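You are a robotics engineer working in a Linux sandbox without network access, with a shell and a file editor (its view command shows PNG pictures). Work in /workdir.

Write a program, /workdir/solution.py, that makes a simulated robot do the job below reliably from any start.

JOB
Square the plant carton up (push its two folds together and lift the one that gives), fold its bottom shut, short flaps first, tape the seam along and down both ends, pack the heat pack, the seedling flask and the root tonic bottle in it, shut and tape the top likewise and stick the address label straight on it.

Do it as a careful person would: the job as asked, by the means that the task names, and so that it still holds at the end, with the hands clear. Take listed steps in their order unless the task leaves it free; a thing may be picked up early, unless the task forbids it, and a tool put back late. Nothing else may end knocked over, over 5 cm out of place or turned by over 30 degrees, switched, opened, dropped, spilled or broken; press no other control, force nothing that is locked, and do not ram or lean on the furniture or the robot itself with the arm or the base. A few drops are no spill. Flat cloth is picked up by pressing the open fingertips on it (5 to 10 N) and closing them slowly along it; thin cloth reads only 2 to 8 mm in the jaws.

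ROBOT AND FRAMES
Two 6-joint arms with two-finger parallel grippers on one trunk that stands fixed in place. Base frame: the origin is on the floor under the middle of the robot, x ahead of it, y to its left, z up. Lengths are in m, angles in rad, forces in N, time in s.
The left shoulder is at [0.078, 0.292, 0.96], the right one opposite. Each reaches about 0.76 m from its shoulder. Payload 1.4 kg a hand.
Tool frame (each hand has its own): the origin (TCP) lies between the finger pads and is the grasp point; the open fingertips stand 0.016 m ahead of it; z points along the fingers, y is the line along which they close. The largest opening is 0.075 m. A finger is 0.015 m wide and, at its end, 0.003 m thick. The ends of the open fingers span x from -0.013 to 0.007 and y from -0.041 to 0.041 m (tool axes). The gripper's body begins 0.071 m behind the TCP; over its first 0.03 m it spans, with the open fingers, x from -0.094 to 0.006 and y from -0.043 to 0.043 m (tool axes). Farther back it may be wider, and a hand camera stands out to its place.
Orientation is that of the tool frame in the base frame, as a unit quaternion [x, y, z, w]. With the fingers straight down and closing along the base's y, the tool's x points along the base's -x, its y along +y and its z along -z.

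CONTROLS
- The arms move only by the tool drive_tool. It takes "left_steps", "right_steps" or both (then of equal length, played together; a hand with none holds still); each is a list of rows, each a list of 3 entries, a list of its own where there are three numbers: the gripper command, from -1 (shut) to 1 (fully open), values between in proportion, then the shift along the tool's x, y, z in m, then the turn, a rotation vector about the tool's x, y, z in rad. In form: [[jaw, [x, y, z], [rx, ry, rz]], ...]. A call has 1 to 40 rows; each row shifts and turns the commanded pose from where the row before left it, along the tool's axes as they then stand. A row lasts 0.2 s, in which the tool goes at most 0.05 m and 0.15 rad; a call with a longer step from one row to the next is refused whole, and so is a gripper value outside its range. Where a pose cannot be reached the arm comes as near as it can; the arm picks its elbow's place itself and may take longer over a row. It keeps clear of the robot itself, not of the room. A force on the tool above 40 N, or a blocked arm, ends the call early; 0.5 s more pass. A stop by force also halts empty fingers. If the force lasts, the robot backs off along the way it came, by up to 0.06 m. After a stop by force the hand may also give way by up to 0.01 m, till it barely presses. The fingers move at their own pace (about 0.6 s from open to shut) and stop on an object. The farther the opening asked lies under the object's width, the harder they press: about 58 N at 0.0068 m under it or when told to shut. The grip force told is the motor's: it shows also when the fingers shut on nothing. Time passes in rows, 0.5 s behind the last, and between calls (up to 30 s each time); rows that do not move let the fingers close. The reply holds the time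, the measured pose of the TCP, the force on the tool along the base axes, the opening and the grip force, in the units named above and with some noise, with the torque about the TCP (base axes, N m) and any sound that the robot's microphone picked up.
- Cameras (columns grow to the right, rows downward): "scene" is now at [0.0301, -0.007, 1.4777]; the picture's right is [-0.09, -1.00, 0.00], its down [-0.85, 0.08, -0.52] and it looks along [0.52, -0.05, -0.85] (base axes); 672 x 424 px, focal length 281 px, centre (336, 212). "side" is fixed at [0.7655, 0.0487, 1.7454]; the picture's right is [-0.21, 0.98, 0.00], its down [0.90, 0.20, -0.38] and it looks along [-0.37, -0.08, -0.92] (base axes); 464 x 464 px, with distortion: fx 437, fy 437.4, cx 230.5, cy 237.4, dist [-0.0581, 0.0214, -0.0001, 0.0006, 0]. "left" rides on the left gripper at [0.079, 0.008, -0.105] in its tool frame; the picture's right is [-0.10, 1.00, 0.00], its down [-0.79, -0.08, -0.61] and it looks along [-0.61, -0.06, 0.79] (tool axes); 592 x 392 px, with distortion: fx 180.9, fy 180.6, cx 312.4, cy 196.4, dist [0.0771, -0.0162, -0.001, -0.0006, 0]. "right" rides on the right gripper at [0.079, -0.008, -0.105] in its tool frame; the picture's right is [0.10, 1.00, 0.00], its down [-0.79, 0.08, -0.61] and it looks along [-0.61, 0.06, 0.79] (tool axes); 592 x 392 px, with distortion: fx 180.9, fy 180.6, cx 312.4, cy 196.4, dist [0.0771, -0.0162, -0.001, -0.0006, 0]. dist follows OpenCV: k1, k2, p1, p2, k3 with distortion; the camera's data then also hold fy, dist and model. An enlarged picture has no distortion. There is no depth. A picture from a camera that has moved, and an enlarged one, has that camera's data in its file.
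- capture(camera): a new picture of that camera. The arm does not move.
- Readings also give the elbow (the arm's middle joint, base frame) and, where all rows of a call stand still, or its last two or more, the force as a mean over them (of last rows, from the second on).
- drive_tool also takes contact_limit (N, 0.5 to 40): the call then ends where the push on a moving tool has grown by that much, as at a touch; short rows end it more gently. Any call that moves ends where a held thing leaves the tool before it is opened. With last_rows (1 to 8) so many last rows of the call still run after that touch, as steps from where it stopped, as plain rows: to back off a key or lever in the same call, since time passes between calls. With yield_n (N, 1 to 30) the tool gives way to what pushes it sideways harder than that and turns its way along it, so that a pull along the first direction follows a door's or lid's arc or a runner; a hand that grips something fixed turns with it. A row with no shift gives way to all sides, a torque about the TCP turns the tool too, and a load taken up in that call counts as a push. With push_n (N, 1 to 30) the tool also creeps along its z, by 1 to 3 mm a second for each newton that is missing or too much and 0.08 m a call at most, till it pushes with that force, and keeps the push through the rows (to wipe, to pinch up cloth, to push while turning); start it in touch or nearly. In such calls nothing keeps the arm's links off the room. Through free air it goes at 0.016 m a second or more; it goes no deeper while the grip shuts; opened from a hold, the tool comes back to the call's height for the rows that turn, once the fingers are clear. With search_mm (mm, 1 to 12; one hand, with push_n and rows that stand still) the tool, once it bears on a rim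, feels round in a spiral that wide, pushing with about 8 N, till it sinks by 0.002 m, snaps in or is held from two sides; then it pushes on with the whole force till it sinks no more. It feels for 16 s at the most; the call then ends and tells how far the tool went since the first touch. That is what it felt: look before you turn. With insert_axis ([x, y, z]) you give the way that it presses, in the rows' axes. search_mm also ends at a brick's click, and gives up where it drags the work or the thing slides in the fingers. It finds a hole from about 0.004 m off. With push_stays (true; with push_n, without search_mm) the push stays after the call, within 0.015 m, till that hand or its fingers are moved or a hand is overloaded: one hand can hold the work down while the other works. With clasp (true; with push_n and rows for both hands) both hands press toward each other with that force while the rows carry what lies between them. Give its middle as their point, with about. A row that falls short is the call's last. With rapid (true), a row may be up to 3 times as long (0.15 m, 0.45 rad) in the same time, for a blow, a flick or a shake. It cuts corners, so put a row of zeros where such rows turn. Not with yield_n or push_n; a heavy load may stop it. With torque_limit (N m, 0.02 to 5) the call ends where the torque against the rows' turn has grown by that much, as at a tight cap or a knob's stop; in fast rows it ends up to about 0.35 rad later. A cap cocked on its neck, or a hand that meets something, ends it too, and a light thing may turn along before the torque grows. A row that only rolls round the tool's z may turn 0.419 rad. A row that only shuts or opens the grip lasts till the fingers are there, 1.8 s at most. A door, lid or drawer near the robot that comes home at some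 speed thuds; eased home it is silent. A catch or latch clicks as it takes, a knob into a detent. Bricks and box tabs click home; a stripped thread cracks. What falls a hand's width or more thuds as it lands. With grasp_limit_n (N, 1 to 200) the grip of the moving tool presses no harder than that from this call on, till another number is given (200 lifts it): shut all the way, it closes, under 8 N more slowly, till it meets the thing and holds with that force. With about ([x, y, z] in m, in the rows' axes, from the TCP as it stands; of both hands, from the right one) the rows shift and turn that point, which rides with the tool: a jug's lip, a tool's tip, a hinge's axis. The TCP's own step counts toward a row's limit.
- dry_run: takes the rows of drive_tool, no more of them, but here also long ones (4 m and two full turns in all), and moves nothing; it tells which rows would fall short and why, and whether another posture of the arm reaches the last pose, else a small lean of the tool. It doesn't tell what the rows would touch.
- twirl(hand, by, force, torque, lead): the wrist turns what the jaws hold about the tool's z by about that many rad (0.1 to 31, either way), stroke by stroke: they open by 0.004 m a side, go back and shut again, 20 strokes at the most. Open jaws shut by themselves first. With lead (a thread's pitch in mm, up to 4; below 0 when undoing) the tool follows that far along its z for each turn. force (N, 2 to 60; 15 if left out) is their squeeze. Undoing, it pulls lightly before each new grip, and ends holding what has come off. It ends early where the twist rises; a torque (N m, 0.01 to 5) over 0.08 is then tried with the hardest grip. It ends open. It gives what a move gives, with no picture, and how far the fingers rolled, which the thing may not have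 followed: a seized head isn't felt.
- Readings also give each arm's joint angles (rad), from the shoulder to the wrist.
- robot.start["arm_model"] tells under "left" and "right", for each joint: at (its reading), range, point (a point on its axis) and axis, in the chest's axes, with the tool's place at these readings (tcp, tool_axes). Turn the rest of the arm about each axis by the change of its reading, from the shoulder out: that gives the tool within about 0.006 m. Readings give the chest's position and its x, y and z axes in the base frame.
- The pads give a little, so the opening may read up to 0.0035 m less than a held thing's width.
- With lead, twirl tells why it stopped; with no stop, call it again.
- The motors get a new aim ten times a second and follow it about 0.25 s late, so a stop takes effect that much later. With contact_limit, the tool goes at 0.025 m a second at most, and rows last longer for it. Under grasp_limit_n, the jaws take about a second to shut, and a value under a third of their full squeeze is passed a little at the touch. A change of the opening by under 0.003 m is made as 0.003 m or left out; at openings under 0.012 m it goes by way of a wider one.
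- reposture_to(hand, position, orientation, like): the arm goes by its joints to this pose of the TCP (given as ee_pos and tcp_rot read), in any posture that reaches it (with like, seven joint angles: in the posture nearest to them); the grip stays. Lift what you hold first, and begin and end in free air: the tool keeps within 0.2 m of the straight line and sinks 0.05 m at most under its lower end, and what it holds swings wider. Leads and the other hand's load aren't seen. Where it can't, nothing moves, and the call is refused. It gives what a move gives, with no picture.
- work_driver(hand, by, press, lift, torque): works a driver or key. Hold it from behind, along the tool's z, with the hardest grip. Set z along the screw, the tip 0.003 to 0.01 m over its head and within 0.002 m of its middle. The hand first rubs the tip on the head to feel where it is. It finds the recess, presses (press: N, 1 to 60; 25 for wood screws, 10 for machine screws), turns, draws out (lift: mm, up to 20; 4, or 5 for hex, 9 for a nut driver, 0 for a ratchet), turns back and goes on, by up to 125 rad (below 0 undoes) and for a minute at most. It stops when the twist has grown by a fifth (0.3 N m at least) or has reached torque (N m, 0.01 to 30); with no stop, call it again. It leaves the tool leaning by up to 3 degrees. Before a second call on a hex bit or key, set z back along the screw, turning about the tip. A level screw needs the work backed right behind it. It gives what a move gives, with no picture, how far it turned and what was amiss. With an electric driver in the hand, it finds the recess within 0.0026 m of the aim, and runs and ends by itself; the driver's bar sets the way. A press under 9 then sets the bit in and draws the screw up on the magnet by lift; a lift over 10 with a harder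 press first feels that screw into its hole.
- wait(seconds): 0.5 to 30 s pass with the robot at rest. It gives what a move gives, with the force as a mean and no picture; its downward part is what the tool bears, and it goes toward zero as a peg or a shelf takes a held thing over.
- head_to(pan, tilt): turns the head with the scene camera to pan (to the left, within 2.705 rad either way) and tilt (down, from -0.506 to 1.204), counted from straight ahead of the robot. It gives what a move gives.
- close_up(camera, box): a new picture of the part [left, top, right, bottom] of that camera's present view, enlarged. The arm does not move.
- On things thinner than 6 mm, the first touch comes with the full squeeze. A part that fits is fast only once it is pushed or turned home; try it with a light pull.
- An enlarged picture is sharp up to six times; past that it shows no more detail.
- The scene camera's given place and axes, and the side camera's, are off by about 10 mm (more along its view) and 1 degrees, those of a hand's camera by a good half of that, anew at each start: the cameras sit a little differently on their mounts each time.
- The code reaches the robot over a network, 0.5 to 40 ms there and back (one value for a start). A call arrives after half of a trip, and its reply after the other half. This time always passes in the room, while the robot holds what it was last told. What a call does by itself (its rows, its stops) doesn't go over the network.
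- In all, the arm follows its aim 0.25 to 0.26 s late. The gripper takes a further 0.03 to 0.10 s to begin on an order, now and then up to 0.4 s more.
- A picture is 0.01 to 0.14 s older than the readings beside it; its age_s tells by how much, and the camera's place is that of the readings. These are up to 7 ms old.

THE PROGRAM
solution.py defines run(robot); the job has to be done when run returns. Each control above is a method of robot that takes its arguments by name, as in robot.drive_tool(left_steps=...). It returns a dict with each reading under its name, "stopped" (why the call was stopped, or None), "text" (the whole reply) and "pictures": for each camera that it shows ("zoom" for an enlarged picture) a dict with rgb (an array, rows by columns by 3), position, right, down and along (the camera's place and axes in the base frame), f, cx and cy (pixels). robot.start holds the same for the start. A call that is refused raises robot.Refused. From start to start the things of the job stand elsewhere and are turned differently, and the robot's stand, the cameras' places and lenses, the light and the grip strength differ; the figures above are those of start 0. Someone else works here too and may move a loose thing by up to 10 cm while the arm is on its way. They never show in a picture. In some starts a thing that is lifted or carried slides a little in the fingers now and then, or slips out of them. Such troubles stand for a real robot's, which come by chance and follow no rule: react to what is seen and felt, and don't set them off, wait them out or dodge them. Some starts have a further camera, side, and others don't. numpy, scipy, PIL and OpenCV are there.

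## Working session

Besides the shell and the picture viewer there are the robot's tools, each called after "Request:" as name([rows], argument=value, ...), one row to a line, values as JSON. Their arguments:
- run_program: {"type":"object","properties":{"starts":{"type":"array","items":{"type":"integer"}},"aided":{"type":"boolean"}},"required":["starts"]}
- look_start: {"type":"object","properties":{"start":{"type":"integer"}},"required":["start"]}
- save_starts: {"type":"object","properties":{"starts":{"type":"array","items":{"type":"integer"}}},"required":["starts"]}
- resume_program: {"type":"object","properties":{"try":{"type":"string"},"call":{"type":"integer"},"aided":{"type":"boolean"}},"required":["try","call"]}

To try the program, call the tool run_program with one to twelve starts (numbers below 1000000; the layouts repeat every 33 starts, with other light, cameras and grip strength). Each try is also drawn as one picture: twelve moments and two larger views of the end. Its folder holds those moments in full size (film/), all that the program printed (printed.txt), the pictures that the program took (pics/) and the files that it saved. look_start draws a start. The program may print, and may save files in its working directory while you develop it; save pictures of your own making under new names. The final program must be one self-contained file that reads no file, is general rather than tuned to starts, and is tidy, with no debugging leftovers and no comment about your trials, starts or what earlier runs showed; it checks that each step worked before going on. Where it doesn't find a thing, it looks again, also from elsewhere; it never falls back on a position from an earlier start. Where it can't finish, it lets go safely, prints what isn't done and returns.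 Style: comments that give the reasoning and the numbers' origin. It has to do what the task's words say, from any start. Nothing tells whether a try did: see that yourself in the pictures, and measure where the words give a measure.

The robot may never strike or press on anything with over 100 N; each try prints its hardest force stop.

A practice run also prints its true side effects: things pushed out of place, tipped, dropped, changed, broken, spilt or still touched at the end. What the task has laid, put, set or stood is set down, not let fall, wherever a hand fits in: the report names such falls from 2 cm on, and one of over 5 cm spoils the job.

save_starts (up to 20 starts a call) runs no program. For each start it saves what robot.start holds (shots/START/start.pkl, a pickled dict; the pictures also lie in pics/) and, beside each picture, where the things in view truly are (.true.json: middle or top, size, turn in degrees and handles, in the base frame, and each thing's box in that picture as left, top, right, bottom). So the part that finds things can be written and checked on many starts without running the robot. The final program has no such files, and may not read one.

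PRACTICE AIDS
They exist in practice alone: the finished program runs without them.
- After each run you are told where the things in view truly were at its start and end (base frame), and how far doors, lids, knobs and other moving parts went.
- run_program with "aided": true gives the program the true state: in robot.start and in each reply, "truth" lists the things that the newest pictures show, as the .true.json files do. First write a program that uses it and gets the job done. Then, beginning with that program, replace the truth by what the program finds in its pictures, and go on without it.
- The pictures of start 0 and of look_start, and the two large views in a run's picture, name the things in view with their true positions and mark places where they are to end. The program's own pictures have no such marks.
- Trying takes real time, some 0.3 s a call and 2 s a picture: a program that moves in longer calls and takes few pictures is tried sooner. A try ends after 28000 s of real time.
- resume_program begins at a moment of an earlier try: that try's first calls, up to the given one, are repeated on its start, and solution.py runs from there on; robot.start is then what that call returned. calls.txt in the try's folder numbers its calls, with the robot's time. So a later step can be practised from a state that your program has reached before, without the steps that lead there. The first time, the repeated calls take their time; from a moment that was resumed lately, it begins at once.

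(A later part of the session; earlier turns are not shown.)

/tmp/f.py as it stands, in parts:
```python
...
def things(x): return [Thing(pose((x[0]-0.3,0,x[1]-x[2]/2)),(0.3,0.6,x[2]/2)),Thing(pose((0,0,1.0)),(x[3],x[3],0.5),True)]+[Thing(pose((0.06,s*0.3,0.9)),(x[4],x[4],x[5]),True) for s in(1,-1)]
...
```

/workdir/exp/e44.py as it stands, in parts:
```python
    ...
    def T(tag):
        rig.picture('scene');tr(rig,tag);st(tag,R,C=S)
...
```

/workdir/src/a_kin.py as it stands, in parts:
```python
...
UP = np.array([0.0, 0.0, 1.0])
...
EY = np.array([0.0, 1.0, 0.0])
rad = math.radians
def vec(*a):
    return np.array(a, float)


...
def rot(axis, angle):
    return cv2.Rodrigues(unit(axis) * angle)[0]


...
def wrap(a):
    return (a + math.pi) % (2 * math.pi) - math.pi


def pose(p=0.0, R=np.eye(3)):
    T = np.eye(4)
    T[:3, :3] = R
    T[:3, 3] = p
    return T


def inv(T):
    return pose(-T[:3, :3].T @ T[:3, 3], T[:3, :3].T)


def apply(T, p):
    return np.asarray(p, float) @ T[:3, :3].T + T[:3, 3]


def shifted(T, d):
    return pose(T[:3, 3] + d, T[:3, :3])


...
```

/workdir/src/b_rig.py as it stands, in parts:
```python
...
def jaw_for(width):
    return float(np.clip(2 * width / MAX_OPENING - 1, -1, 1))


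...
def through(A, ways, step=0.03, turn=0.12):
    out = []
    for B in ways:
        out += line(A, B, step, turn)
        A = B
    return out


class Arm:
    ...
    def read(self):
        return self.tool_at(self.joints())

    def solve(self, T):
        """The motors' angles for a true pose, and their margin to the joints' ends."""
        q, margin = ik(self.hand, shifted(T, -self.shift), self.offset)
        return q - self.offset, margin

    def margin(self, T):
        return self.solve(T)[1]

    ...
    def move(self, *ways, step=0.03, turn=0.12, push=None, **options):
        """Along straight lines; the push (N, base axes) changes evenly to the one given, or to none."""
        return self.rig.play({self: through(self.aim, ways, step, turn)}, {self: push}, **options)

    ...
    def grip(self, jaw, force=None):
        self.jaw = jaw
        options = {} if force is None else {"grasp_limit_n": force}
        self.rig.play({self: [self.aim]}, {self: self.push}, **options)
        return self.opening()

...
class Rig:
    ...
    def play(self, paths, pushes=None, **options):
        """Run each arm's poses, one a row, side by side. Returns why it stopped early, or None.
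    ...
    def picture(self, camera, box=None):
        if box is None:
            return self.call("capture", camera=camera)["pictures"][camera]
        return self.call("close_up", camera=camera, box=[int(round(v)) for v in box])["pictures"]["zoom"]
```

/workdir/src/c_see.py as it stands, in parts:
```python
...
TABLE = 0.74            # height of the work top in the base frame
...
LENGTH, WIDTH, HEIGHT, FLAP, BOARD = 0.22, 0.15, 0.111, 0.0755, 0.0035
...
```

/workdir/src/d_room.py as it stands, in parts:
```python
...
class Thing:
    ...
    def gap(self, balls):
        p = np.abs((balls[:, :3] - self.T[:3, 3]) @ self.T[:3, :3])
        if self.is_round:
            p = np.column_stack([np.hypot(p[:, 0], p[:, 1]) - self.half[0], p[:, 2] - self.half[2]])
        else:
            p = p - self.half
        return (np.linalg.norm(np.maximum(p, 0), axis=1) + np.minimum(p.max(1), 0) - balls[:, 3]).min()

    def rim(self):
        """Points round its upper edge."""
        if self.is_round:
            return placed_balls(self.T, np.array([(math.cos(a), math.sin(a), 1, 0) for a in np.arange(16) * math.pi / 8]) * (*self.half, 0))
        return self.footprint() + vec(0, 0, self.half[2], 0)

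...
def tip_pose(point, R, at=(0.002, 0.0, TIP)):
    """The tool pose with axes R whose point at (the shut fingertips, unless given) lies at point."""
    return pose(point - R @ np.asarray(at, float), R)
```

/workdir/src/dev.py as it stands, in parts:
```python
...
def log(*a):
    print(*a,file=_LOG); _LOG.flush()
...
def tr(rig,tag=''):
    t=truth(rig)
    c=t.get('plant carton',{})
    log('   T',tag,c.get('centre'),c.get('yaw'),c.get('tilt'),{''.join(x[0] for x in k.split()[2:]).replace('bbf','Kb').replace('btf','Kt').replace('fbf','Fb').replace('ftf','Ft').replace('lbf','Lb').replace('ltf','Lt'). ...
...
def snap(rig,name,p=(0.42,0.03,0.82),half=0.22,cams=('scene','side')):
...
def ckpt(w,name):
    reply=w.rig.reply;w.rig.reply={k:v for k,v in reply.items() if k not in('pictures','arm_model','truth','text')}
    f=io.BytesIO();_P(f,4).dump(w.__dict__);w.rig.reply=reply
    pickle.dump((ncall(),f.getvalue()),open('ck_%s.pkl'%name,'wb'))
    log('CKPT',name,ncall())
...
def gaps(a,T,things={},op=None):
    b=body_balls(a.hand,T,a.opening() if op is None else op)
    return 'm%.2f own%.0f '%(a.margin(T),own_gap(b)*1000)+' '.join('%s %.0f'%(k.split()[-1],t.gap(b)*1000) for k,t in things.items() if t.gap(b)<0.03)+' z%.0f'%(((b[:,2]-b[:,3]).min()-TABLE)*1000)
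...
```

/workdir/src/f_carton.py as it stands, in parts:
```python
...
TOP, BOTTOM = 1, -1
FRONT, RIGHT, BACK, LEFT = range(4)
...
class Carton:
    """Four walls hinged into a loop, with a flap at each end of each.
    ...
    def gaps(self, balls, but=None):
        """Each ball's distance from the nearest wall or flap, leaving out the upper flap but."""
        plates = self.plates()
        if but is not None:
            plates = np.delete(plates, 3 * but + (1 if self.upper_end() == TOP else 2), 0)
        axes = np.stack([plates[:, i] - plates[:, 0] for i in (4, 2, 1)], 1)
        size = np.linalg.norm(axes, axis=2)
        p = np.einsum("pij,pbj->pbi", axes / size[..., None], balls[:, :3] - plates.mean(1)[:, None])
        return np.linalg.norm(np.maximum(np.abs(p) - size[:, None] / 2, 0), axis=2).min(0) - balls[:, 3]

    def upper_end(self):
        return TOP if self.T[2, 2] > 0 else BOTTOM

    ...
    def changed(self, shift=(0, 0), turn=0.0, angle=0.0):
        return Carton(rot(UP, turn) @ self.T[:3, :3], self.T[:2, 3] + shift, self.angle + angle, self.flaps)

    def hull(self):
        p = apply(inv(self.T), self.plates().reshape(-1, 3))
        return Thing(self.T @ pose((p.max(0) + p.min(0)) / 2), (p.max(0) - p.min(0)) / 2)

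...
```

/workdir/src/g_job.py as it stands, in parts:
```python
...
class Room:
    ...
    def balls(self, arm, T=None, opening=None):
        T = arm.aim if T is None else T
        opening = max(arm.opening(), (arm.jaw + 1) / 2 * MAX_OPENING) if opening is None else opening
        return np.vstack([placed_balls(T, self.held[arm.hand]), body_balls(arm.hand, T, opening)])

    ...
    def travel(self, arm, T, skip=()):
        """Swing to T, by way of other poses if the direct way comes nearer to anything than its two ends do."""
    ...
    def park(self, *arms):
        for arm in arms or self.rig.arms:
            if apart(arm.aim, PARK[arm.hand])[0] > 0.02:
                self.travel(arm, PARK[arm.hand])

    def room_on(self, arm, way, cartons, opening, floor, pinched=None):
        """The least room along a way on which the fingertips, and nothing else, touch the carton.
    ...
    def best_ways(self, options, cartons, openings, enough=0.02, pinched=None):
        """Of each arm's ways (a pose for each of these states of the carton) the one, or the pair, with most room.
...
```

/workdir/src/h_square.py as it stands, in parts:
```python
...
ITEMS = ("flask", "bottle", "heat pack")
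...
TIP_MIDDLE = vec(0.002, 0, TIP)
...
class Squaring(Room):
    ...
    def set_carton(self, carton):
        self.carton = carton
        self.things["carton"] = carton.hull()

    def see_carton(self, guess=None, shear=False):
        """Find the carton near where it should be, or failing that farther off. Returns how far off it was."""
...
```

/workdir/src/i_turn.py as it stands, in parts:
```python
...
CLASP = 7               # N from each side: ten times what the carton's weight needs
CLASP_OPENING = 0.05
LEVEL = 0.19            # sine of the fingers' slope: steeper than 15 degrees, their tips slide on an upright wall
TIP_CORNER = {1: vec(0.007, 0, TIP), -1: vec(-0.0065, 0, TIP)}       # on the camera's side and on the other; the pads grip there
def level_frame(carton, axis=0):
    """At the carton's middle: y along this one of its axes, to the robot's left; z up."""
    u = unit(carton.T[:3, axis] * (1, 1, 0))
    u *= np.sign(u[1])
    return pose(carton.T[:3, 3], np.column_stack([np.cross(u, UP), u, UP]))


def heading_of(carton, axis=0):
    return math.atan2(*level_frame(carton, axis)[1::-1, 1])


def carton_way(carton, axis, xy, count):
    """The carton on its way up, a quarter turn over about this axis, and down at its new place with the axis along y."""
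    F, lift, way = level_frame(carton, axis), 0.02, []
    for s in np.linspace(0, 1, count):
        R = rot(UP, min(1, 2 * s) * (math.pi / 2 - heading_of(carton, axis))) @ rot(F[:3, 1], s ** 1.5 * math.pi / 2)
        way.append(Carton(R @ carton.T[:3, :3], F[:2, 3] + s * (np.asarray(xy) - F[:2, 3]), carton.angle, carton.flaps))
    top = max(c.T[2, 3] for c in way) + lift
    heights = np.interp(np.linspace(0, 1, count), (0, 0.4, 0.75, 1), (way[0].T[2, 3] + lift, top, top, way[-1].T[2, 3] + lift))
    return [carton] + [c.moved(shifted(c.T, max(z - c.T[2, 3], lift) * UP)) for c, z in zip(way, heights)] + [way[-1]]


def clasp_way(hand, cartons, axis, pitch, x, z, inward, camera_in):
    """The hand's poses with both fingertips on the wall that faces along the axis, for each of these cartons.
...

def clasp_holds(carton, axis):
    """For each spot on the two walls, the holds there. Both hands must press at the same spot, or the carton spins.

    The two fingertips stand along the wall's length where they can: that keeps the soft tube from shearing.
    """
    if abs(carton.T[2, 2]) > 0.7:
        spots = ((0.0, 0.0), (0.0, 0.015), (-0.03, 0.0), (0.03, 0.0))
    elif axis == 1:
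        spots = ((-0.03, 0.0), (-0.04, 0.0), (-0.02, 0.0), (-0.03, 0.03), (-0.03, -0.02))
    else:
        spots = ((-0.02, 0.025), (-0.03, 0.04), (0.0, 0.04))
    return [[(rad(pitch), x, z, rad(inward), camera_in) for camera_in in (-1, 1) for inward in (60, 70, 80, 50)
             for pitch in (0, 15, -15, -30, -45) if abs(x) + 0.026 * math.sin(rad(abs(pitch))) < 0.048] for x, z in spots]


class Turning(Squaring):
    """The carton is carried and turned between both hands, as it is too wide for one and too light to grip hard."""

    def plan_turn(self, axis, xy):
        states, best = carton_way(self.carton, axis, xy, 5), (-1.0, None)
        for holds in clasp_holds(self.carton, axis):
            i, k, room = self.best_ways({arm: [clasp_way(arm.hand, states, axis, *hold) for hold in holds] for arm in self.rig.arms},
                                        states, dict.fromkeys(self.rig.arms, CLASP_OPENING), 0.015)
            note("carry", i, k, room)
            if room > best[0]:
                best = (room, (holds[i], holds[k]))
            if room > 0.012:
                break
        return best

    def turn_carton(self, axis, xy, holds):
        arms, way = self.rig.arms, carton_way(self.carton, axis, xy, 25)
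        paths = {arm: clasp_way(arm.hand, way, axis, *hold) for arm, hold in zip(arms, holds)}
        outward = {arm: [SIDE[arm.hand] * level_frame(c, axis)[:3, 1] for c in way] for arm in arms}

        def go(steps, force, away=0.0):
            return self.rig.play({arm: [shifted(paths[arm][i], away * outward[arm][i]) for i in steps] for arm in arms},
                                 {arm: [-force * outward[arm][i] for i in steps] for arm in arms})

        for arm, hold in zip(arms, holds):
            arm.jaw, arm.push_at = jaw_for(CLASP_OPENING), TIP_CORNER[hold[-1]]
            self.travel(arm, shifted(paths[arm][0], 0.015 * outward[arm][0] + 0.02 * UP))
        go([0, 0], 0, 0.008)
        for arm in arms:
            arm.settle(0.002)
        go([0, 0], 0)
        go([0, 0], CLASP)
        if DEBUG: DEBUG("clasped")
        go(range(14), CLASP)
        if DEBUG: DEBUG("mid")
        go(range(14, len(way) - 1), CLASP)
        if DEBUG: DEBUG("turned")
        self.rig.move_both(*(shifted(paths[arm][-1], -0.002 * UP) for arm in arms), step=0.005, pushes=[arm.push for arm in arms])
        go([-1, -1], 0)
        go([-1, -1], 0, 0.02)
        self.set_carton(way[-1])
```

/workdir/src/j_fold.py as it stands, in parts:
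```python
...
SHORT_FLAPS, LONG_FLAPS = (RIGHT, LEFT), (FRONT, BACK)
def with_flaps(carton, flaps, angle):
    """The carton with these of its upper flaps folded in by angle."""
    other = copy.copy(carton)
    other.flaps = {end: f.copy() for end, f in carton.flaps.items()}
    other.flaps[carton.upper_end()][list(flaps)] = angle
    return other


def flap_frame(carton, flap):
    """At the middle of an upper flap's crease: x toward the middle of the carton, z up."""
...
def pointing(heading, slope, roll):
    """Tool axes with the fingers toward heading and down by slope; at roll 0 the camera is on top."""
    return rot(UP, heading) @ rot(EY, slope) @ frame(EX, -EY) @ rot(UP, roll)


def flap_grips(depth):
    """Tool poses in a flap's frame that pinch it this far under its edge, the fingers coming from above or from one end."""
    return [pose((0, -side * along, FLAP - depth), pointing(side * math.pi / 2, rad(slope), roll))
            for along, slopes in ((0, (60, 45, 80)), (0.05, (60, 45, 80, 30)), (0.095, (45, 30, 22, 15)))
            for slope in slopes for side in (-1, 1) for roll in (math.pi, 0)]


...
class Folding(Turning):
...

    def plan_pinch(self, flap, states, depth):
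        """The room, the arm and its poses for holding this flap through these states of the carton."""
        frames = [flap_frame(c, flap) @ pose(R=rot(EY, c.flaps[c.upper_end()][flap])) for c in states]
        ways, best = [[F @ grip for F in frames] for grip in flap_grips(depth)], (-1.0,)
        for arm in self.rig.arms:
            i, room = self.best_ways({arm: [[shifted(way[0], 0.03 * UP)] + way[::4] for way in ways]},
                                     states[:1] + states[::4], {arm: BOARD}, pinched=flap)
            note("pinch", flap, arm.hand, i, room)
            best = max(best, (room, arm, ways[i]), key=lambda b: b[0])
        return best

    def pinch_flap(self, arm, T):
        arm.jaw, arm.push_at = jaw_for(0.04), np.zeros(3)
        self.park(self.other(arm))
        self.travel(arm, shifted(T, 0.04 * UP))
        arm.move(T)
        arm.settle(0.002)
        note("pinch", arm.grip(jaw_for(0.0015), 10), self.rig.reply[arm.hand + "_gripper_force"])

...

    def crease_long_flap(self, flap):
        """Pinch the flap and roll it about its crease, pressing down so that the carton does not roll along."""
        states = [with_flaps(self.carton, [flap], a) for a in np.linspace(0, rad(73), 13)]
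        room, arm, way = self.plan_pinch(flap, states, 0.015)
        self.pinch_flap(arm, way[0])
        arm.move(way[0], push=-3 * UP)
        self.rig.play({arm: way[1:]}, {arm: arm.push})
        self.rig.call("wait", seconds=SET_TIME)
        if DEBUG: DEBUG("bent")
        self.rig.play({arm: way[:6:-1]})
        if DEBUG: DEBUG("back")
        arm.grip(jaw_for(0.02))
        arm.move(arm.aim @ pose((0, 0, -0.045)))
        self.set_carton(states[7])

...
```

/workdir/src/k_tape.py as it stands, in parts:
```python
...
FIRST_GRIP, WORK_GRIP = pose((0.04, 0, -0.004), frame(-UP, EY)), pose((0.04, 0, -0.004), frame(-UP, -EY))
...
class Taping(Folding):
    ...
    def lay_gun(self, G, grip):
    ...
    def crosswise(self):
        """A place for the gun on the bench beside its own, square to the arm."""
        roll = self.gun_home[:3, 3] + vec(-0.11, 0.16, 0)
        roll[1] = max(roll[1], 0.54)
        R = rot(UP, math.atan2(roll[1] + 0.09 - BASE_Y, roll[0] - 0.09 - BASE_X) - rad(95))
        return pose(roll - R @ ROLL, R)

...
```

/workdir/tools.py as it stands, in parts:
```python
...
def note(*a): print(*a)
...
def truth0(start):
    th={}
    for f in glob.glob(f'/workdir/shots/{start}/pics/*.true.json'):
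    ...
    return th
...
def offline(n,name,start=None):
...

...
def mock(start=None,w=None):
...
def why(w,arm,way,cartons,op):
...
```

```bash
cd /workdir; python3 - <<'EOF'
import re
s=open('src/i_turn.py').read()
s=s.replace('''CLASP_OPENING = 0.05
''','''CLASP_OPENINGS = (0.05, 0.035)          # on the end walls and on the long walls
''')
s=s.replace('''def carton_way(carton, axis, xy, count):
    """The carton on its way up, a quarter turn over about this axis, and down at its new place with the axis along y."""''','''def carton_way(carton, axis, xy, count, heading=math.pi / 2):
    """The carton on its way up, a quarter turn over about this axis, and down at its new place with the axis toward heading."""''')
s=s.replace("(math.pi / 2 - heading_of(carton, axis))","(heading - heading_of(carton, axis))")
a=s.index("    if abs(carton.T[2, 2]) > 0.7:");b=s.index("class Turning")
s=s[:a]+'''    if axis == 1:
        return [[(rad(pitch), -0.075, 0.028, rad(55), -1) for pitch in (20, 10, 30, 0)]]
    return [[(rad(pitch), x, z, rad(inward), camera_in) for camera_in in (-1, 1) for inward in (60, 70, 80, 50)
             for pitch in (0, 15, -15, -30, -45) if abs(x) + 0.026 * math.sin(rad(abs(pitch))) < 0.048]
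            for x, z in ((-0.02, 0.025), (-0.03, 0.04), (0.0, 0.04))]


'''+s[b:]
s=s.replace("dict.fromkeys(self.rig.arms, CLASP_OPENING)","dict.fromkeys(self.rig.arms, CLASP_OPENINGS[axis])").replace("jaw_for(CLASP_OPENING)","jaw_for(CLASP_OPENINGS[axis])").replace("def clasp_holds(carton, axis)","def clasp_holds(axis)").replace("clasp_holds(self.carton, axis)","clasp_holds(axis)")
open('src/i_turn.py','w').write(s)
EOF
cat > exp/k12.py <<'EOF'
exec(open('tools.py').read())
import itertools,time,collections
w,L,R=offline(73,'taped');mock(w=w)
w.held['left']=np.zeros((0,4));L.weight=0
c=carton_way(w.carton,1,(0.50,0),5)[-1];w.set_carton(c)
print(c.T.round(3))
for h in (90,135,180,45,0):
  states=carton_way(c,1,(0.47,0),9,rad(h));up=states[-1]
  print('heading',h,'psi',math.degrees(heading_of(up)),'carton gap',{k:round(min(s.hull().gap(t.rim()) for s in states)*1000) for k,t in w.things.items() if k!='carton'})
  for flap in range(4):
    F=inv(up.T)@flap_frame(up,flap)
    for arm in (L,R):
        res=[]
        for along,slope,side,roll in itertools.product((0,0.03,0.05,0.08),(90,75,60,45,30),(-1,1),(0,180)):
            if along>0.05 and flap%2: continue
            g=pose((0,-side*along,FLAP-0.015),pointing(side*math.pi/2,rad(slope),rad(roll)))
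            way=[s.T@F@g for s in states]
            if min(arm.margin(T) for T in way)<0.05: continue
            r=w.room_on(arm,way,[s for s in states],BOARD,0.0,None) if 0 else min(w.gap(arm,T,('arm','carton'),BOARD) for T in way)
            res.append((round(r*1000),along,slope,side,roll))
        res.sort(reverse=True)
        if res and res[0][0]>5: print('  flap',flap,apply(c.T@F,(0,0,0.06)).round(2),arm.hand,res[:4])
EOF
time python3 exp/k12.py
```

```text
[[ 0.     0.    -1.     0.5  ]
 [-0.    -1.    -0.     0.   ]
 [-1.     0.    -0.     0.854]
 [ 0.     0.     0.     1.   ]]
heading 90 psi 7.429984615862798e-15 carton gap {'heat pack': 91, 'flask': 132, 'bottle': 163, 'label': 116, 'feeder': 115}
  flap 1 [0.39 0.   0.97] left [(16, 0.05, 30, 1, 0), (10, 0.03, 30, 1, 0)]
  flap 1 [0.39 0.   0.97] right [(13, 0.03, 30, -1, 0), (11, 0.05, 30, -1, 0), (8, 0, 30, -1, 0)]
heading 135 psi 45.0 carton gap {'heat pack': 83, 'flask': 84, 'bottle': 182, 'label': 117, 'feeder': 122}
  flap 1 [0.39 0.   0.97] left [(18, 0, 60, 1, 180), (11, 0.03, 60, 1, 180), (11, 0, 45, 1, 180), (9, 0, 30, 1, 180)]
heading 180 psi 90.00000000000001 carton gap {'heat pack': 73, 'flask': 86, 'bottle': 170, 'label': 49, 'feeder': 61}
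heading 45 psi 135.00000000000003 carton gap {'heat pack': 99, 'flask': 55, 'bottle': 193, 'label': 82, 'feeder': 102}
  flap 1 [0.39 0.   0.97] right [(14, 0, 60, -1, 180), (11, 0.05, 75, -1, 180), (6, 0, 45, -1, 180)]
heading 0 psi 90.00000000000001 carton gap {'heat pack': 73, 'flask': 46, 'bottle': 146, 'label': 73, 'feeder': 85}
real	0m1.744s
user	0m1.864s
sys	0m0.056s
```

```bash
cd /workdir; python3 - <<'EOF'
s=open('src/j_fold.py').read()
a=s.index("    def plan_pinch");b=s.index("    def pinch_flap")
s=s[:a]+'''    def plan_pinch(self, flap, states, depth):
        """The room, the arm and its poses for holding this flap through these states of the carton, the last upright."""
        end, crease = states[-1].upper_end(), inv(states[-1].T) @ flap_frame(states[-1], flap)
        frames = [c.T @ crease @ pose(R=rot(EY, c.flaps[end][flap])) for c in states]
        ways, best = [[F @ grip for F in frames] for grip in flap_grips(depth, flap)], (-1.0,)
        for arm in self.rig.arms:
            i, room = self.best_ways({arm: [[way[0] @ pose((0, 0, -0.03))] + way[::4] for way in ways]},
                                     states[:1] + states[::4], {arm: BOARD}, pinched=(flap, end))
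            note("pinch", flap, arm.hand, i, room)
            best = max(best, (room, arm, ways[i]), key=lambda b: b[0])
        return best

'''+s[b:]
s=s.replace('''def flap_grips(depth):''','''def flap_grips(depth, flap):''')
s=s.replace('''            for slope in slopes for side in (-1, 1) for roll in (math.pi, 0)]''','''            for slope in slopes for side in (-1, 1) for roll in (math.pi, 0) if along < 0.06 or flap in LONG_FLAPS]''')
s=s.replace("self.travel(arm, shifted(T, 0.04 * UP))\n        arm.move(T)","self.travel(arm, T @ pose((0, 0, -0.05)))\n        arm.move(T)")
s=s.replace('''    def crease_long_flap''','''    def right_carton(self, xy, heading):
        """From standing on an end wall: tip it over by the uppermost flap and let it down on its bottom.

        The flap bends along, which spares the wrist a third of the turn.
        """
        carton, flap = self.carton, RIGHT if self.carton.T[2, 0] < 0 else LEFT
        axis, states = level_frame(carton, 1)[:3, 1], []
        for s in np.linspace(0, 1, 17):
            R = rot(UP, s * s * wrap(heading + math.pi / 2 - heading_of(carton, 1))) @ rot(axis, s * math.pi / 2)
            states.append(Carton(R @ carton.T[:3, :3], carton.T[:2, 3] + s * (np.asarray(xy) - carton.T[:2, 3]), carton.angle, carton.flaps))
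            states[-1].flaps[TOP][flap] = rad(25) * s
        room, arm, way = self.plan_pinch(flap, states, 0.02)
        self.pinch_flap(arm, way[0])
        self.rig.play({arm: way[1:9]})
        if DEBUG: DEBUG("half")
        self.rig.play({arm: through(arm.aim, way[9:], 0.015)})
        if DEBUG: DEBUG("down")
        arm.grip(jaw_for(0.04))
        arm.move(arm.aim @ pose((0, 0, -0.05)))
        self.set_carton(with_flaps(states[-1], [flap], 0.0))

    def crease_long_flap''')
open('src/j_fold.py','w').write(s)
s=open('src/f_carton.py').read()
s=s.replace('''leaving out the upper flap but."""''','''leaving out the flap but (its wall and end)."""''').replace("3 * but + (1 if self.upper_end() == TOP else 2)","3 * but[0] + (1 if but[1] == TOP else 2)")
open('src/f_carton.py','w').write(s)
EOF
cat > exp/e44.py <<'EOF'
def main(w):
    global DEBUG
    rig=w.rig;L,R=rig.arms
    def D(tag): rig.picture('scene');tr(rig,tag);snap(rig,tag,p=(0.46,0,0.85),half=0.22)
    DEBUG=D
    w.lay_gun(w.crosswise(),WORK_GRIP);w.park();w.see_carton();ckpt(w,'laid2')
    xy=(0.50,0.0);room,holds=w.plan_turn(1,xy);log(room,holds)
    w.turn_carton(1,xy,holds);w.park();w.see_carton();D('end');ckpt(w,'onend')
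    w.right_carton((0.46,0.01),rad(-37));w.park();w.see_carton();D('upright');ckpt(w,'upright')
    for k in ITEMS: snap(rig,k[:4],p=w.things[k].T[:3,3],half=0.07)
EOF
./mockrun exp/e44.py 73 taped; ./mk exp/e44.py 73 taped
```

```text
-0.0010647176020131544 ((0.3490658503988659, -0.075, 0.028, 0.9599310885968813, -1), (0.17453292519943295, -0.075, 0.028, 0.9599310885968813, -1))
carry 0 1 -0.001
WARN lay_gun:77 left gun -0.022 rows 114
resume try runs/073_start17 call 353Traceback (most recent call last):
  File "/workdir/./mockrun", line 12, in <module>
    try: main(w)
         ~~~~^^^
  File "<string>", line 8, in main
  File "/workdir/src/i_turn.py", line 86, in turn_carton
    self.travel(arm, shifted(paths[arm][0], 0.015 * outward[arm][0] + 0.02 * UP))
    ~~~~~~~~~~~^^^^^^^^^^^^^^^^^^^^^^^^^^^^^^^^^^^^^^^^^^^^^^^^^^^^^^^^^^^^^^^^^^
  File "/workdir/src/g_job.py", line 40, in travel
    raise Failed("the %s arm cannot reach where it has to go" % arm.hand)
Failed: the right arm cannot reach where it has to go
```

```bash
cd /workdir; cat > exp/k13.py <<'EOF'
exec(open('tools.py').read())
w,L,R=offline(73,'taped');mock(w=w)
w.held['left']=np.zeros((0,4));L.weight=0
print(R.offset,R.shift)
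states=carton_way(w.carton,1,(0.5,0),5)
for arm in (L,R):
  for p,i,c in ((20,55,-1),(10,55,-1),(10,45,-1),(10,45,1),(10,55,1),(0,45,-1),(20,45,-1)):
    way=clasp_way(arm.hand,states,1,rad(p),-0.075,0.028,rad(i),c)
    print(arm.hand,p,i,c,why(w,arm,way,states,0.035),np.degrees(arm.solve(way[0])[0]).round())
EOF
python3 exp/k13.py
```

```text
[-0.003   0.0066  0.0065 -0.0184 -0.0034  0.0559] [ 0.0037 -0.0003  0.0038]
left 20 55 -1 c22 26 | c22 26 | own 23 | q5 39 | q5 25 | q5 18 | q5 18 [-62.  22. 159. -76.  31.  64.]
left 10 55 -1 q4 -8 | q4 7 | own 18 | q5 49 | q5 28 | q5 19 | q5 19 [-64.  33. 158. -92.  36.  75.]
left 10 45 -1 c22 8 | c22 8 | own 18 | q5 49 | q5 28 | q5 19 | q5 19 [-67.  31. 152. -80.  50.  72.]
left 10 45 1 q4 -28 | q4 -10 | q6 28 | q6 36 | q6 20 | q6 13 | q6 13 [ -53.   36.  166. -101.   35. -105.]
left 10 55 1 q4 -46 | q4 -28 | q6 28 | q6 36 | q6 20 | q6 13 | q6 13 [ -44.   41.  167. -109.   17. -102.]
left 0 45 -1 q4 -31 | q4 -20 | c19 8 | c16 44 | q5 33 | q5 21 | q5 21 [ -68.   44.  150. -102.   51.   88.]
left 20 45 -1 c22 26 | c22 26 | own 23 | q5 39 | q5 25 | q5 18 | q5 18 [-62.  22. 159. -76.  31.  64.]
right 20 55 -1 q6 -40 | q6 -40 | q6 17 | q5 42 | q5 27 | q5 19 | q5 19 [   4.   23.  132.   -4.   78. -136.]
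right 10 55 -1 q6 -1 | q6 -1 | c16 29 | c28 50 | q5 31 | q5 21 | q5 21 [   4.   28.  141.  -45.   80. -118.]
right 10 45 -1 c25 8 | c25 8 | c16 29 | c28 50 | q5 31 | q5 21 | q5 21 [   6.   29.  150.  -70.   68. -103.]
right 10 45 1 q5 34 | q5 34 | q5 41 | q5 40 | q5 26 | q5 20 | q5 20 [  1.  38. 129. -52.  73.  71.]
right 10 55 1 q5 14 | q5 14 | q5 41 | q5 40 | q5 26 | q5 20 | q5 20 [  1.  40. 117. -26.  82.  54.]
right 0 45 -1 q4 -33 | q4 -23 | c16 8 | c16 44 | q5 35 | q5 23 | q5 23 [   6.   44.  149. -103.   69.  -93.]
right 20 45 -1 q6 -40 | q6 -40 | q6 17 | q5 42 | q5 27 | q5 19 | q5 19 [   4.   23.  132.   -4.   78. -136.]
```

```bash
cd /workdir; python3 - <<'EOF'
s=open('src/i_turn.py').read()
s=s.replace("[[(rad(pitch), -0.075, 0.028, rad(55), -1) for pitch in (20, 10, 30, 0)]]","[[(rad(pitch), -0.075, 0.028, rad(inward), camera_in) for camera_in in (-1, 1) for inward in (55, 50) for pitch in (20, 15, 10, 25)]]")
open('src/i_turn.py','w').write(s)
EOF
./mockrun exp/e44.py 73 taped; ./mk exp/e44.py 73 taped
```

```text
0.015 ((0.3490658503988659, -0.075, 0.028, 0.9599310885968813, -1), (0.17453292519943295, -0.075, 0.028, 0.8726646259971648, -1))
carry 0 6 0.015
pinch 1 left 10 0.02
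pinch 1 right 8 0.008
pinch 0.002 54.6
WARN lay_gun:77 left gun -0.022 rows 391
resume try runs/073_start17 call 353
```

Request:
resume_program(try="runs/073_start17", call=353, aided=true)

```text
start 17: the program ran to its end; ended at 706 s after 65 calls; force stops 0; side effects: none; picture: runs/074_start17/film.png
truly, at the start (base frame, m): plant carton middle [0.467, 0.049, 0.742], turned -86.0 degrees; heat pack middle [0.593, 0.217, 0.751], turned 60.0 degrees; plant carton inside top [0.418, 0.046, 0.818], turned -86.0 degrees; seedling flask middle [0.442, 0.234, 0.779], turned 173.0 degrees; root tonic bottle middle [0.711, 0.214, 0.781], turned 143.0 degrees; address label middle [0.585, -0.263, 0.815], turned -128.0 degrees; plant carton back bottom flap middle [0.383, -0.106, 0.751], turned to 0.0 degrees (shut 90.0, open 0.0); plant carton front bottom flap middle [0.374, 0.044, 0.742], turned to 0.0 degrees (shut 90.0, open 0.0); plant carton left bottom flap middle [0.375, 0.079, 0.748], turned to 0.0 degrees (shut 90.0, open 0.0); plant carton back wall middle [0.477, -0.1, 0.751], turned to 178.0 degrees (shut 90.0, open 0.0); plant carton left wall middle [0.465, 0.085, 0.748], turned to 2.0 degrees (shut 90.0, open 0.0); plant carton back top flap middle [0.57, -0.094, 0.751], turned to 0.0 degrees (shut 90.0, open 0.0); plant carton front top flap middle [0.561, 0.055, 0.742], turned to 0.0 degrees (shut 90.0, open 0.0); plant carton left top flap middle [0.555, 0.09, 0.748], turned to 0.0 degrees (shut 90.0, open 0.0); green tape gun middle [0.517, 0.37, 0.769], turned 1.0 degrees
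truly, at the end (base frame, m): plant carton middle [0.486, 0.154, 0.797], turned -20.0 degrees; heat pack middle [0.593, 0.226, 0.751], turned 62.0 degrees; plant carton inside top [0.46, 0.081, 0.748], turned -20.0 degrees; seedling flask middle [0.442, 0.234, 0.779], turned 173.0 degrees; root tonic bottle middle [0.711, 0.214, 0.781], turned 143.0 degrees; address label middle [0.585, -0.263, 0.815], turned -128.0 degrees; green tape gun middle [0.278, 0.55, 0.769], turned -32.0 degrees; pot deck middle [0.518, -0.595, 0.754], turned -2.0 degrees; parts block middle [0.408, -0.82, 0.748], turned -90.0 degrees; plant carton left top flap middle [0.357, 0.118, 0.887], turned to 0.1 degrees (shut 90.0, open 0.0)
truly, parts that move: plant carton back bottom flap turns from 90 (shut) to 0 (open) degrees: 0 at the start, 0 to 90.4 on the way, 90.4 at the end; plant carton front bottom flap turns from 90 (shut) to 0 (open) degrees: 0 at the start, 0 to 90.5 on the way, 90.4 at the end; plant carton left bottom flap turns from 90 (shut) to 0 (open) degrees: 0 at the start, 0 to 93.9 on the way, 92.6 at the end; plant carton back wall turns from 90 (shut) to 0 (open) degrees: 178 at the start, 91.3 to 178 on the way, 91.3 at the end; plant carton left wall turns from 90 (shut) to 0 (open) degrees: 2 at the start, 2 to 88.7 on the way, 88.7 at the end; plant carton back top flap turns from 90 (shut) to 0 (open) degrees: 0 at the start, 0 to 0.7 on the way, 0.7 at the end; plant carton front top flap turns from 90 (shut) to 0 (open) degrees: 0 at the start, 0 to 1 on the way, 0.8 at the end; plant carton left top flap turns from 90 (shut) to 0 (open) degrees: 0 at the start, 0 to 0.1 on the way, 0.1 at the end
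```

```bash
cd /workdir; R=$(./last); cut -c1-190 $R/log.txt; ./mont 2 1500 $R/s_*.png
```

```text
[362] carton False [0.4525 0.0012 0.871 ] 89.99470929910474 fill 0.978 off 0.0013
CKPT laid2 362
[362] carry 0 6 0.015
0.015 ((0.3490658503988659, -0.075, 0.028, 0.9599310885968813, -1), (0.17453292519943295, -0.075, 0.028, 0.8726646259971648, -1))
   T clasped [0.407, 0.066, 0.872] -150.0 90 {'Kb': 90.4, 'bw': 91.3, 'Fb': 90.5, 'Ft': 1.0, 'Lb': 93.9, 'lw': 88.7, 'Rb': 92.0, 'Rt': -0.0, 'rw': 88.7}
   T mid [0.456, 0.074, 0.921] 180.0 90 {'Kb': 90.4, 'Kt': 0.7, 'bw': 91.3, 'Fb': 90.5, 'Ft': 0.8, 'Lb': 93.7, 'lw': 88.7, 'Rb': 91.9, 'Rt': -0.0, 'rw': 88.7}
   T turned [0.491, 0.074, 0.875] 1.0 90 {'Kb': 90.4, 'Kt': 0.7, 'bw': 91.3, 'Fb': 90.5, 'Ft': 0.8, 'Lb': 93.4, 'Lt': 0.0, 'lw': 88.7, 'Rb': 91.8, 'Rt': -0.0, 'rw': 88.7}
[386] carton False [ 0.5119 -0.0013  0.8535] 89.99470929910474 fill 0.934 off 0.0135
   T end [0.499, 0.076, 0.854] -91.0 91 {}
CKPT onend 389
[389] pinch 1 left 10 0.01990387152484845
[389] pinch 1 right 0 0.00930517295896549
[396] pinch 0.0031 13.6
   T half [0.533, 0.074, 0.865] -12.0 91 {'Kb': 90.4, 'Kt': 0.7, 'bw': 91.3, 'Fb': 90.4, 'Ft': 0.8, 'Lb': 93.0, 'Lt': 0.1, 'lw': 88.7, 'Rb': 91.6, 'Rt': -4.8, 'rw': 88.7}
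   T down [0.494, 0.074, 0.799] -37.0 90 {'Kb': 90.4, 'Kt': 0.7, 'bw': 91.3, 'Fb': 90.4, 'Ft': 0.8, 'Lb': 92.7, 'Lt': 0.1, 'Rb': 91.4, 'Rt': 22.0, 'rw': 88.7}
[408] carton False [0.4669 0.0838 0.7973] 89.99470929910474 fill 0.944 off 0.1169
[409] carton True [0.4681 0.0837 0.7973] 89.99470929910474 fill 0.939 off 0.1175
   T upright [0.486, 0.154, 0.797] -20.0 90 {'Lt': 0.1}
CKPT upright 412
```

View /tmp/a.png

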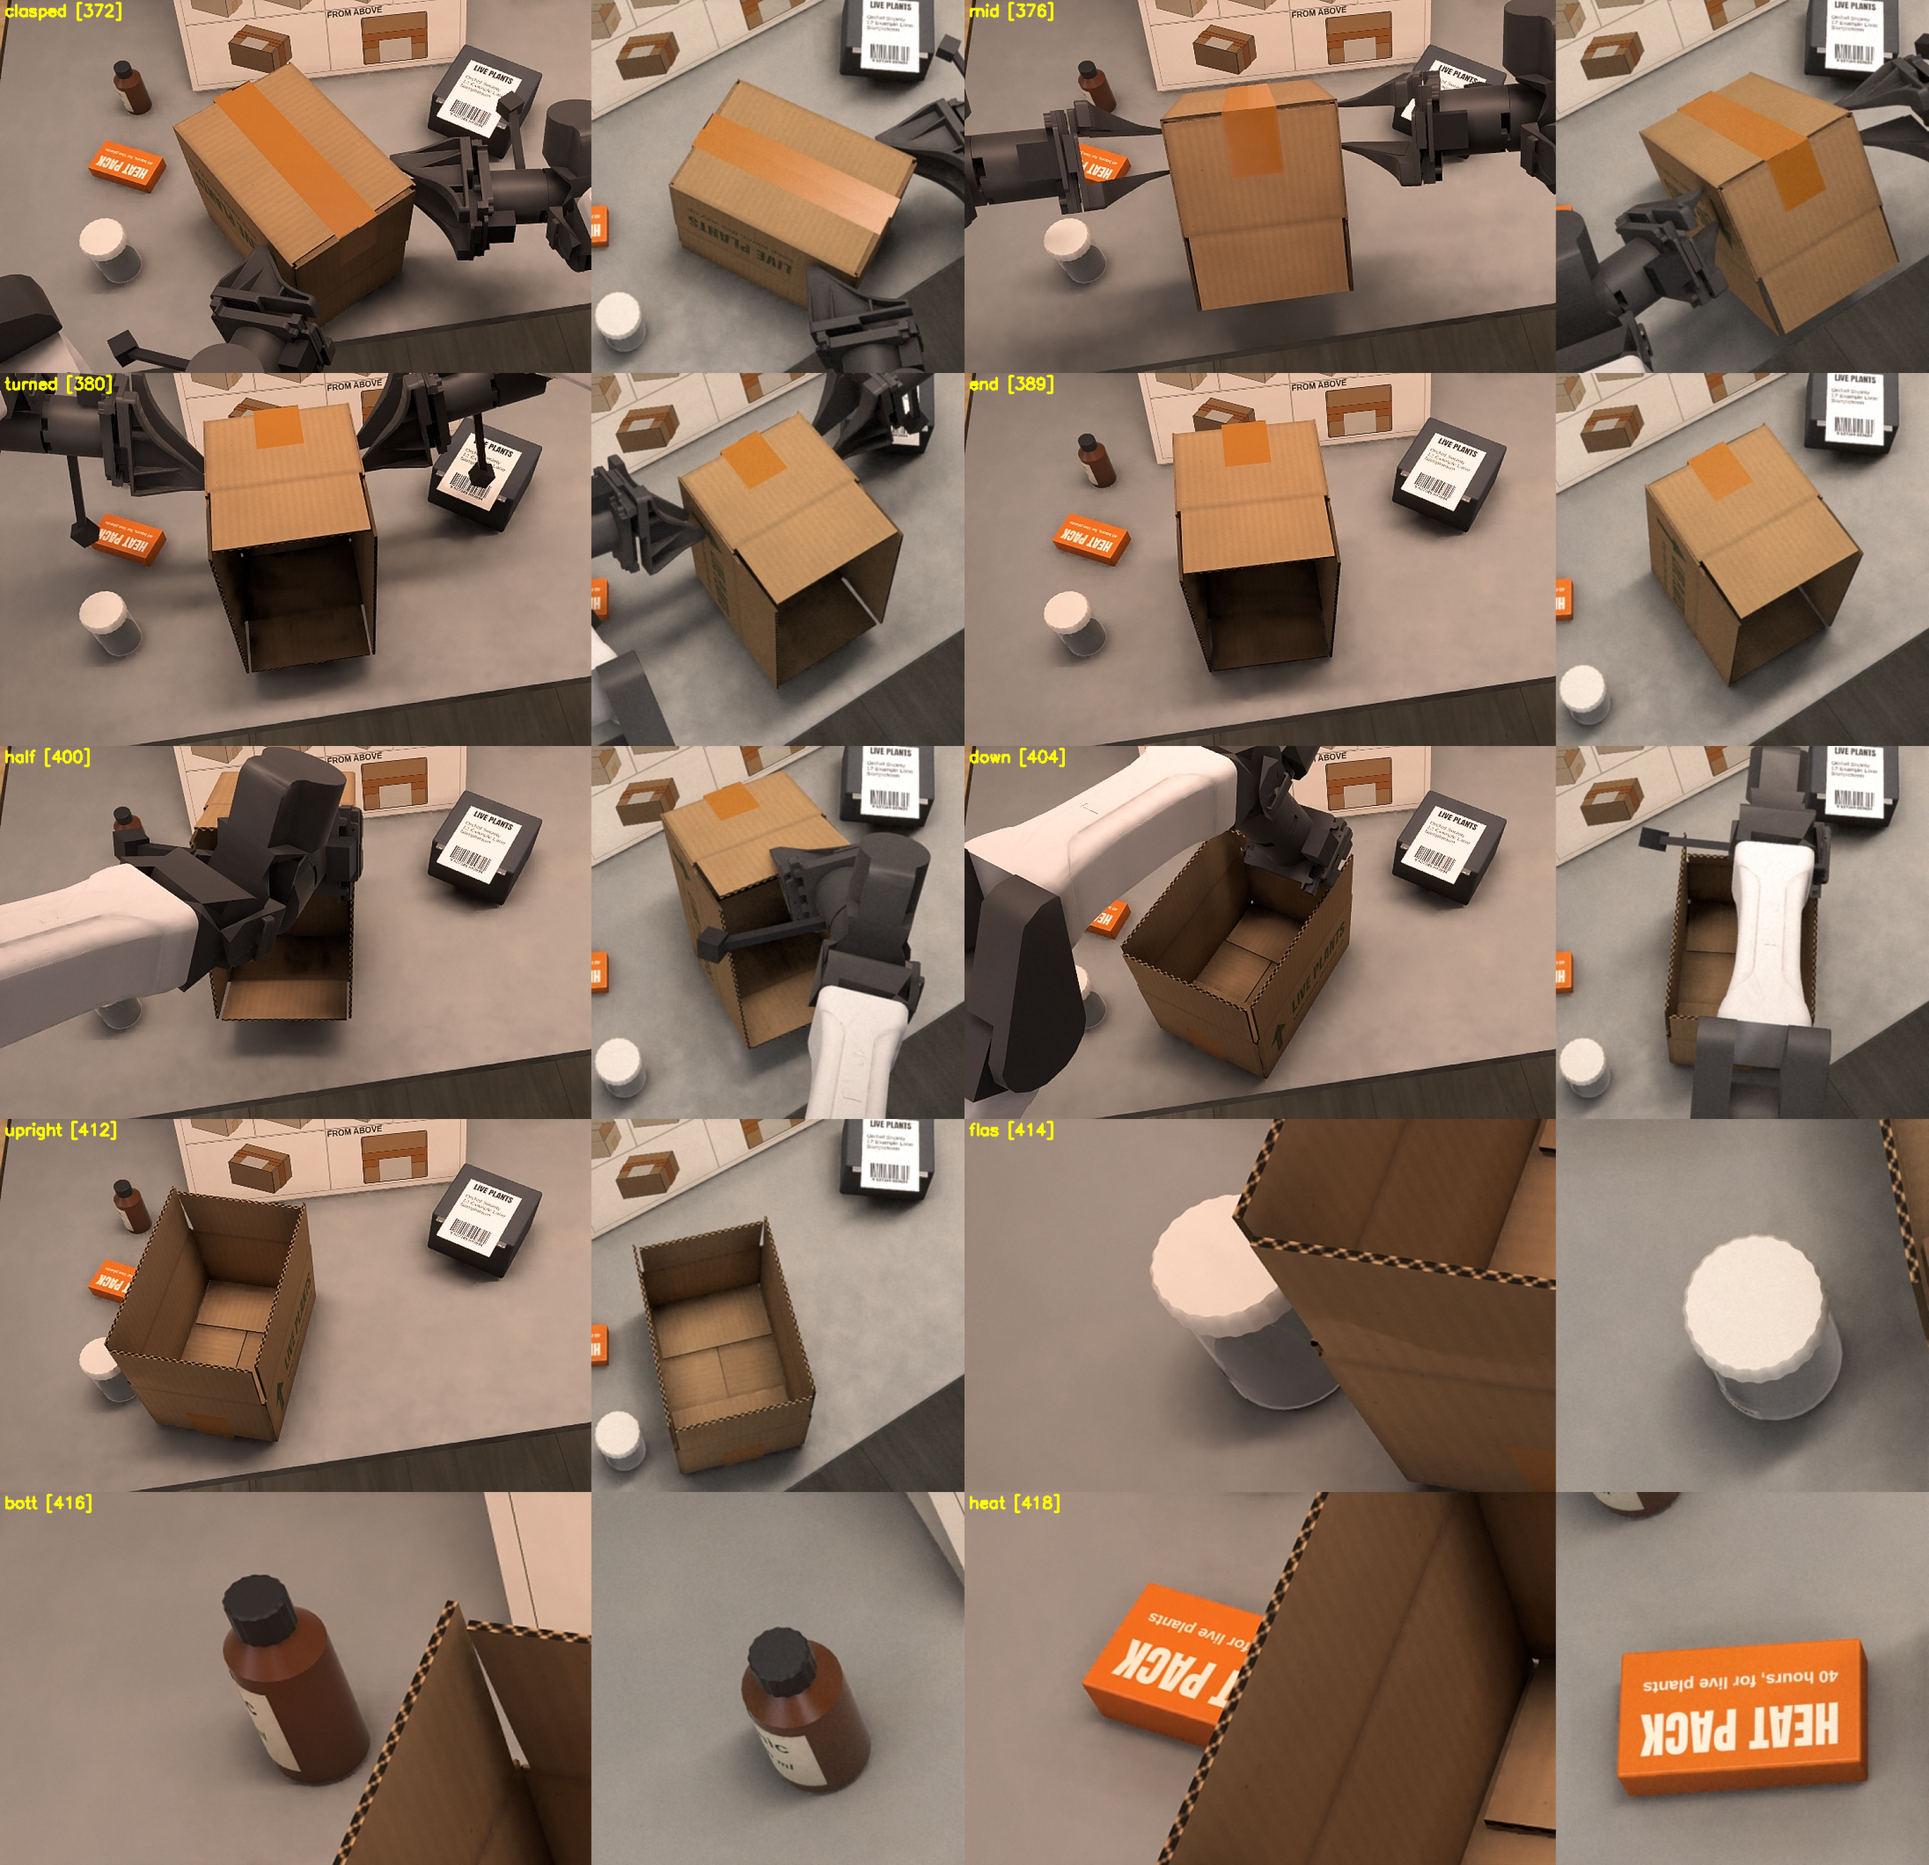

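```bash
cd /workdir
cat > exp/k14.py <<'EOF'
exec(open('tools.py').read())
import itertools,time,collections
print({k:{tuple(truth0(s)[k]['size']) for s in range(33) if k in truth0(s)} for k in ('heat pack','seedling flask','root tonic bottle','address label','green tape gun','plant carton inside')})
w,L,R=offline(74,'upright');mock(w=w);c0=w.carton
for psi in (-37,-90,53,0):
  c=c0.changed(vec(0.46,0.01)-c0.T[:2,3],rad(psi)-math.atan2(c0.T[1,0],c0.T[0,0]))
  F=pose((*c.T[:2,3],TABLE+BOARD),rot(UP,rad(psi)))
  for name,top,depth,op in (('flask',0.079,0.02,0.061),('bottle',0.082,0.013,0.031)):
    out=[]
    for y in (-0.045,-0.035,-0.025,-0.012,0,0.012,0.025,0.035,0.045):
        best=(-1,)
        for x,phi,sl in itertools.product((-0.008,0,0.008),range(-150,100,15),(60,70,75,80,85,90,100,110)):
            T=tip_pose(apply(F,(x,y,top-depth)),pointing(rad(phi),rad(sl),math.pi),TIP_MIDDLE)
            if min(L.margin(T),L.margin(shifted(T,0.11*UP)))<0.05: continue
            g=c.gaps(w.balls(L,T,op)).min()
            if g>best[0]:
                g=min(g,*(c.gaps(w.balls(L,shifted(T,h*UP),op)).min() for h in (0.02,0.04,0.06)))
                best=max(best,(g,x,phi-psi,sl))
        out.append('%d:%s'%(y*1000,(round(best[0]*1000),*best[2:])))
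    print(psi,name,' '.join(out))
EOF
time python3 exp/k14.py
```

```text
{'heat pack': {(0.09, 0.05, 0.022)}, 'seedling flask': {(0.053, 0.053, 0.079)}, 'root tonic bottle': {(0.038, 0.038, 0.082)}, 'address label': {(0.076, 0.114, 0.0)}, 'green tape gun': {(0.307, 0.125, 0.058)}, 'plant carton inside': {(0.208, 0.138)}}
-37 flask -45:(0, 112, 100) -35:(-7, -38, 75) -25:(-4, -8, 60) -12:(-3, 67, 60) 0:(-4, -53, 70) 12:(-3, -68, 60) 25:(-4, -8, 60) 35:(-4, 82, 60) 45:(4, -98, 100)
-37 bottle -45:(2, 112, 100) -35:(-5, -23, 60) -25:(0, 52, 75) -12:(-2, 52, 75) 0:(-4, -53, 70) 12:(-2, -53, 75) 25:(-3, -38, 75) 35:(-5, 7, 60) 45:(3, -113, 100)
-90 flask -45:(3, 90, 85) -35:(1, 90, 80) -25:(0, 165, 90) -12:(1, 165, 100) 0:(0, 165, 100) 12:(-4, 15, 60) 25:(-4, 15, 60) 35:(-5, 0, 60) 45:(-6, -60, 110)
-90 bottle -45:(6, 90, 80) -35:(9, 90, 80) -25:(8, 105, 80) -12:(3, 75, 75) 0:(-1, 105, 70) 12:(-4, 15, 60) 25:(-4, 15, 60) 35:(-4, 75, 60) 45:(-6, -60, 110)
53 flask -45:(-10, -98, 60) -35:(-4, -98, 60) -25:(-5, -83, 60) -12:(0, 22, 100) 0:(-4, -53, 70) 12:(0, -188, 100) 25:(-1, -98, 75) 35:(1, -83, 80) 45:(3, -83, 85)
53 bottle -45:(-8, -98, 60) -35:(-4, -98, 60) -25:(-5, -83, 60) -12:(-5, -23, 60) 0:(-2, -98, 75) 12:(3, -98, 75) 25:(7, -98, 80) 35:(9, -83, 80) 45:(2, -83, 80)
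0 flask -45:(-7, -45, 70) -35:(-5, -90, 60) -25:(-4, -15, 60) -12:(-4, 15, 60) 0:(-3, -105, 70) 12:(-1, -150, 90) 25:(0, -150, 100) 35:(1, -90, 80) 45:(0, -90, 80)
0 bottle -45:(-7, -45, 70) -35:(-4, -105, 60) -25:(-4, -15, 60) -12:(-4, 15, 60) 0:(-1, -75, 70) 12:(3, -75, 75) 25:(8, -75, 80) 35:(9, -90, 80) 45:(6, -90, 80)
real	0m9.287s
user	0m9.365s
sys	0m0.068s
```

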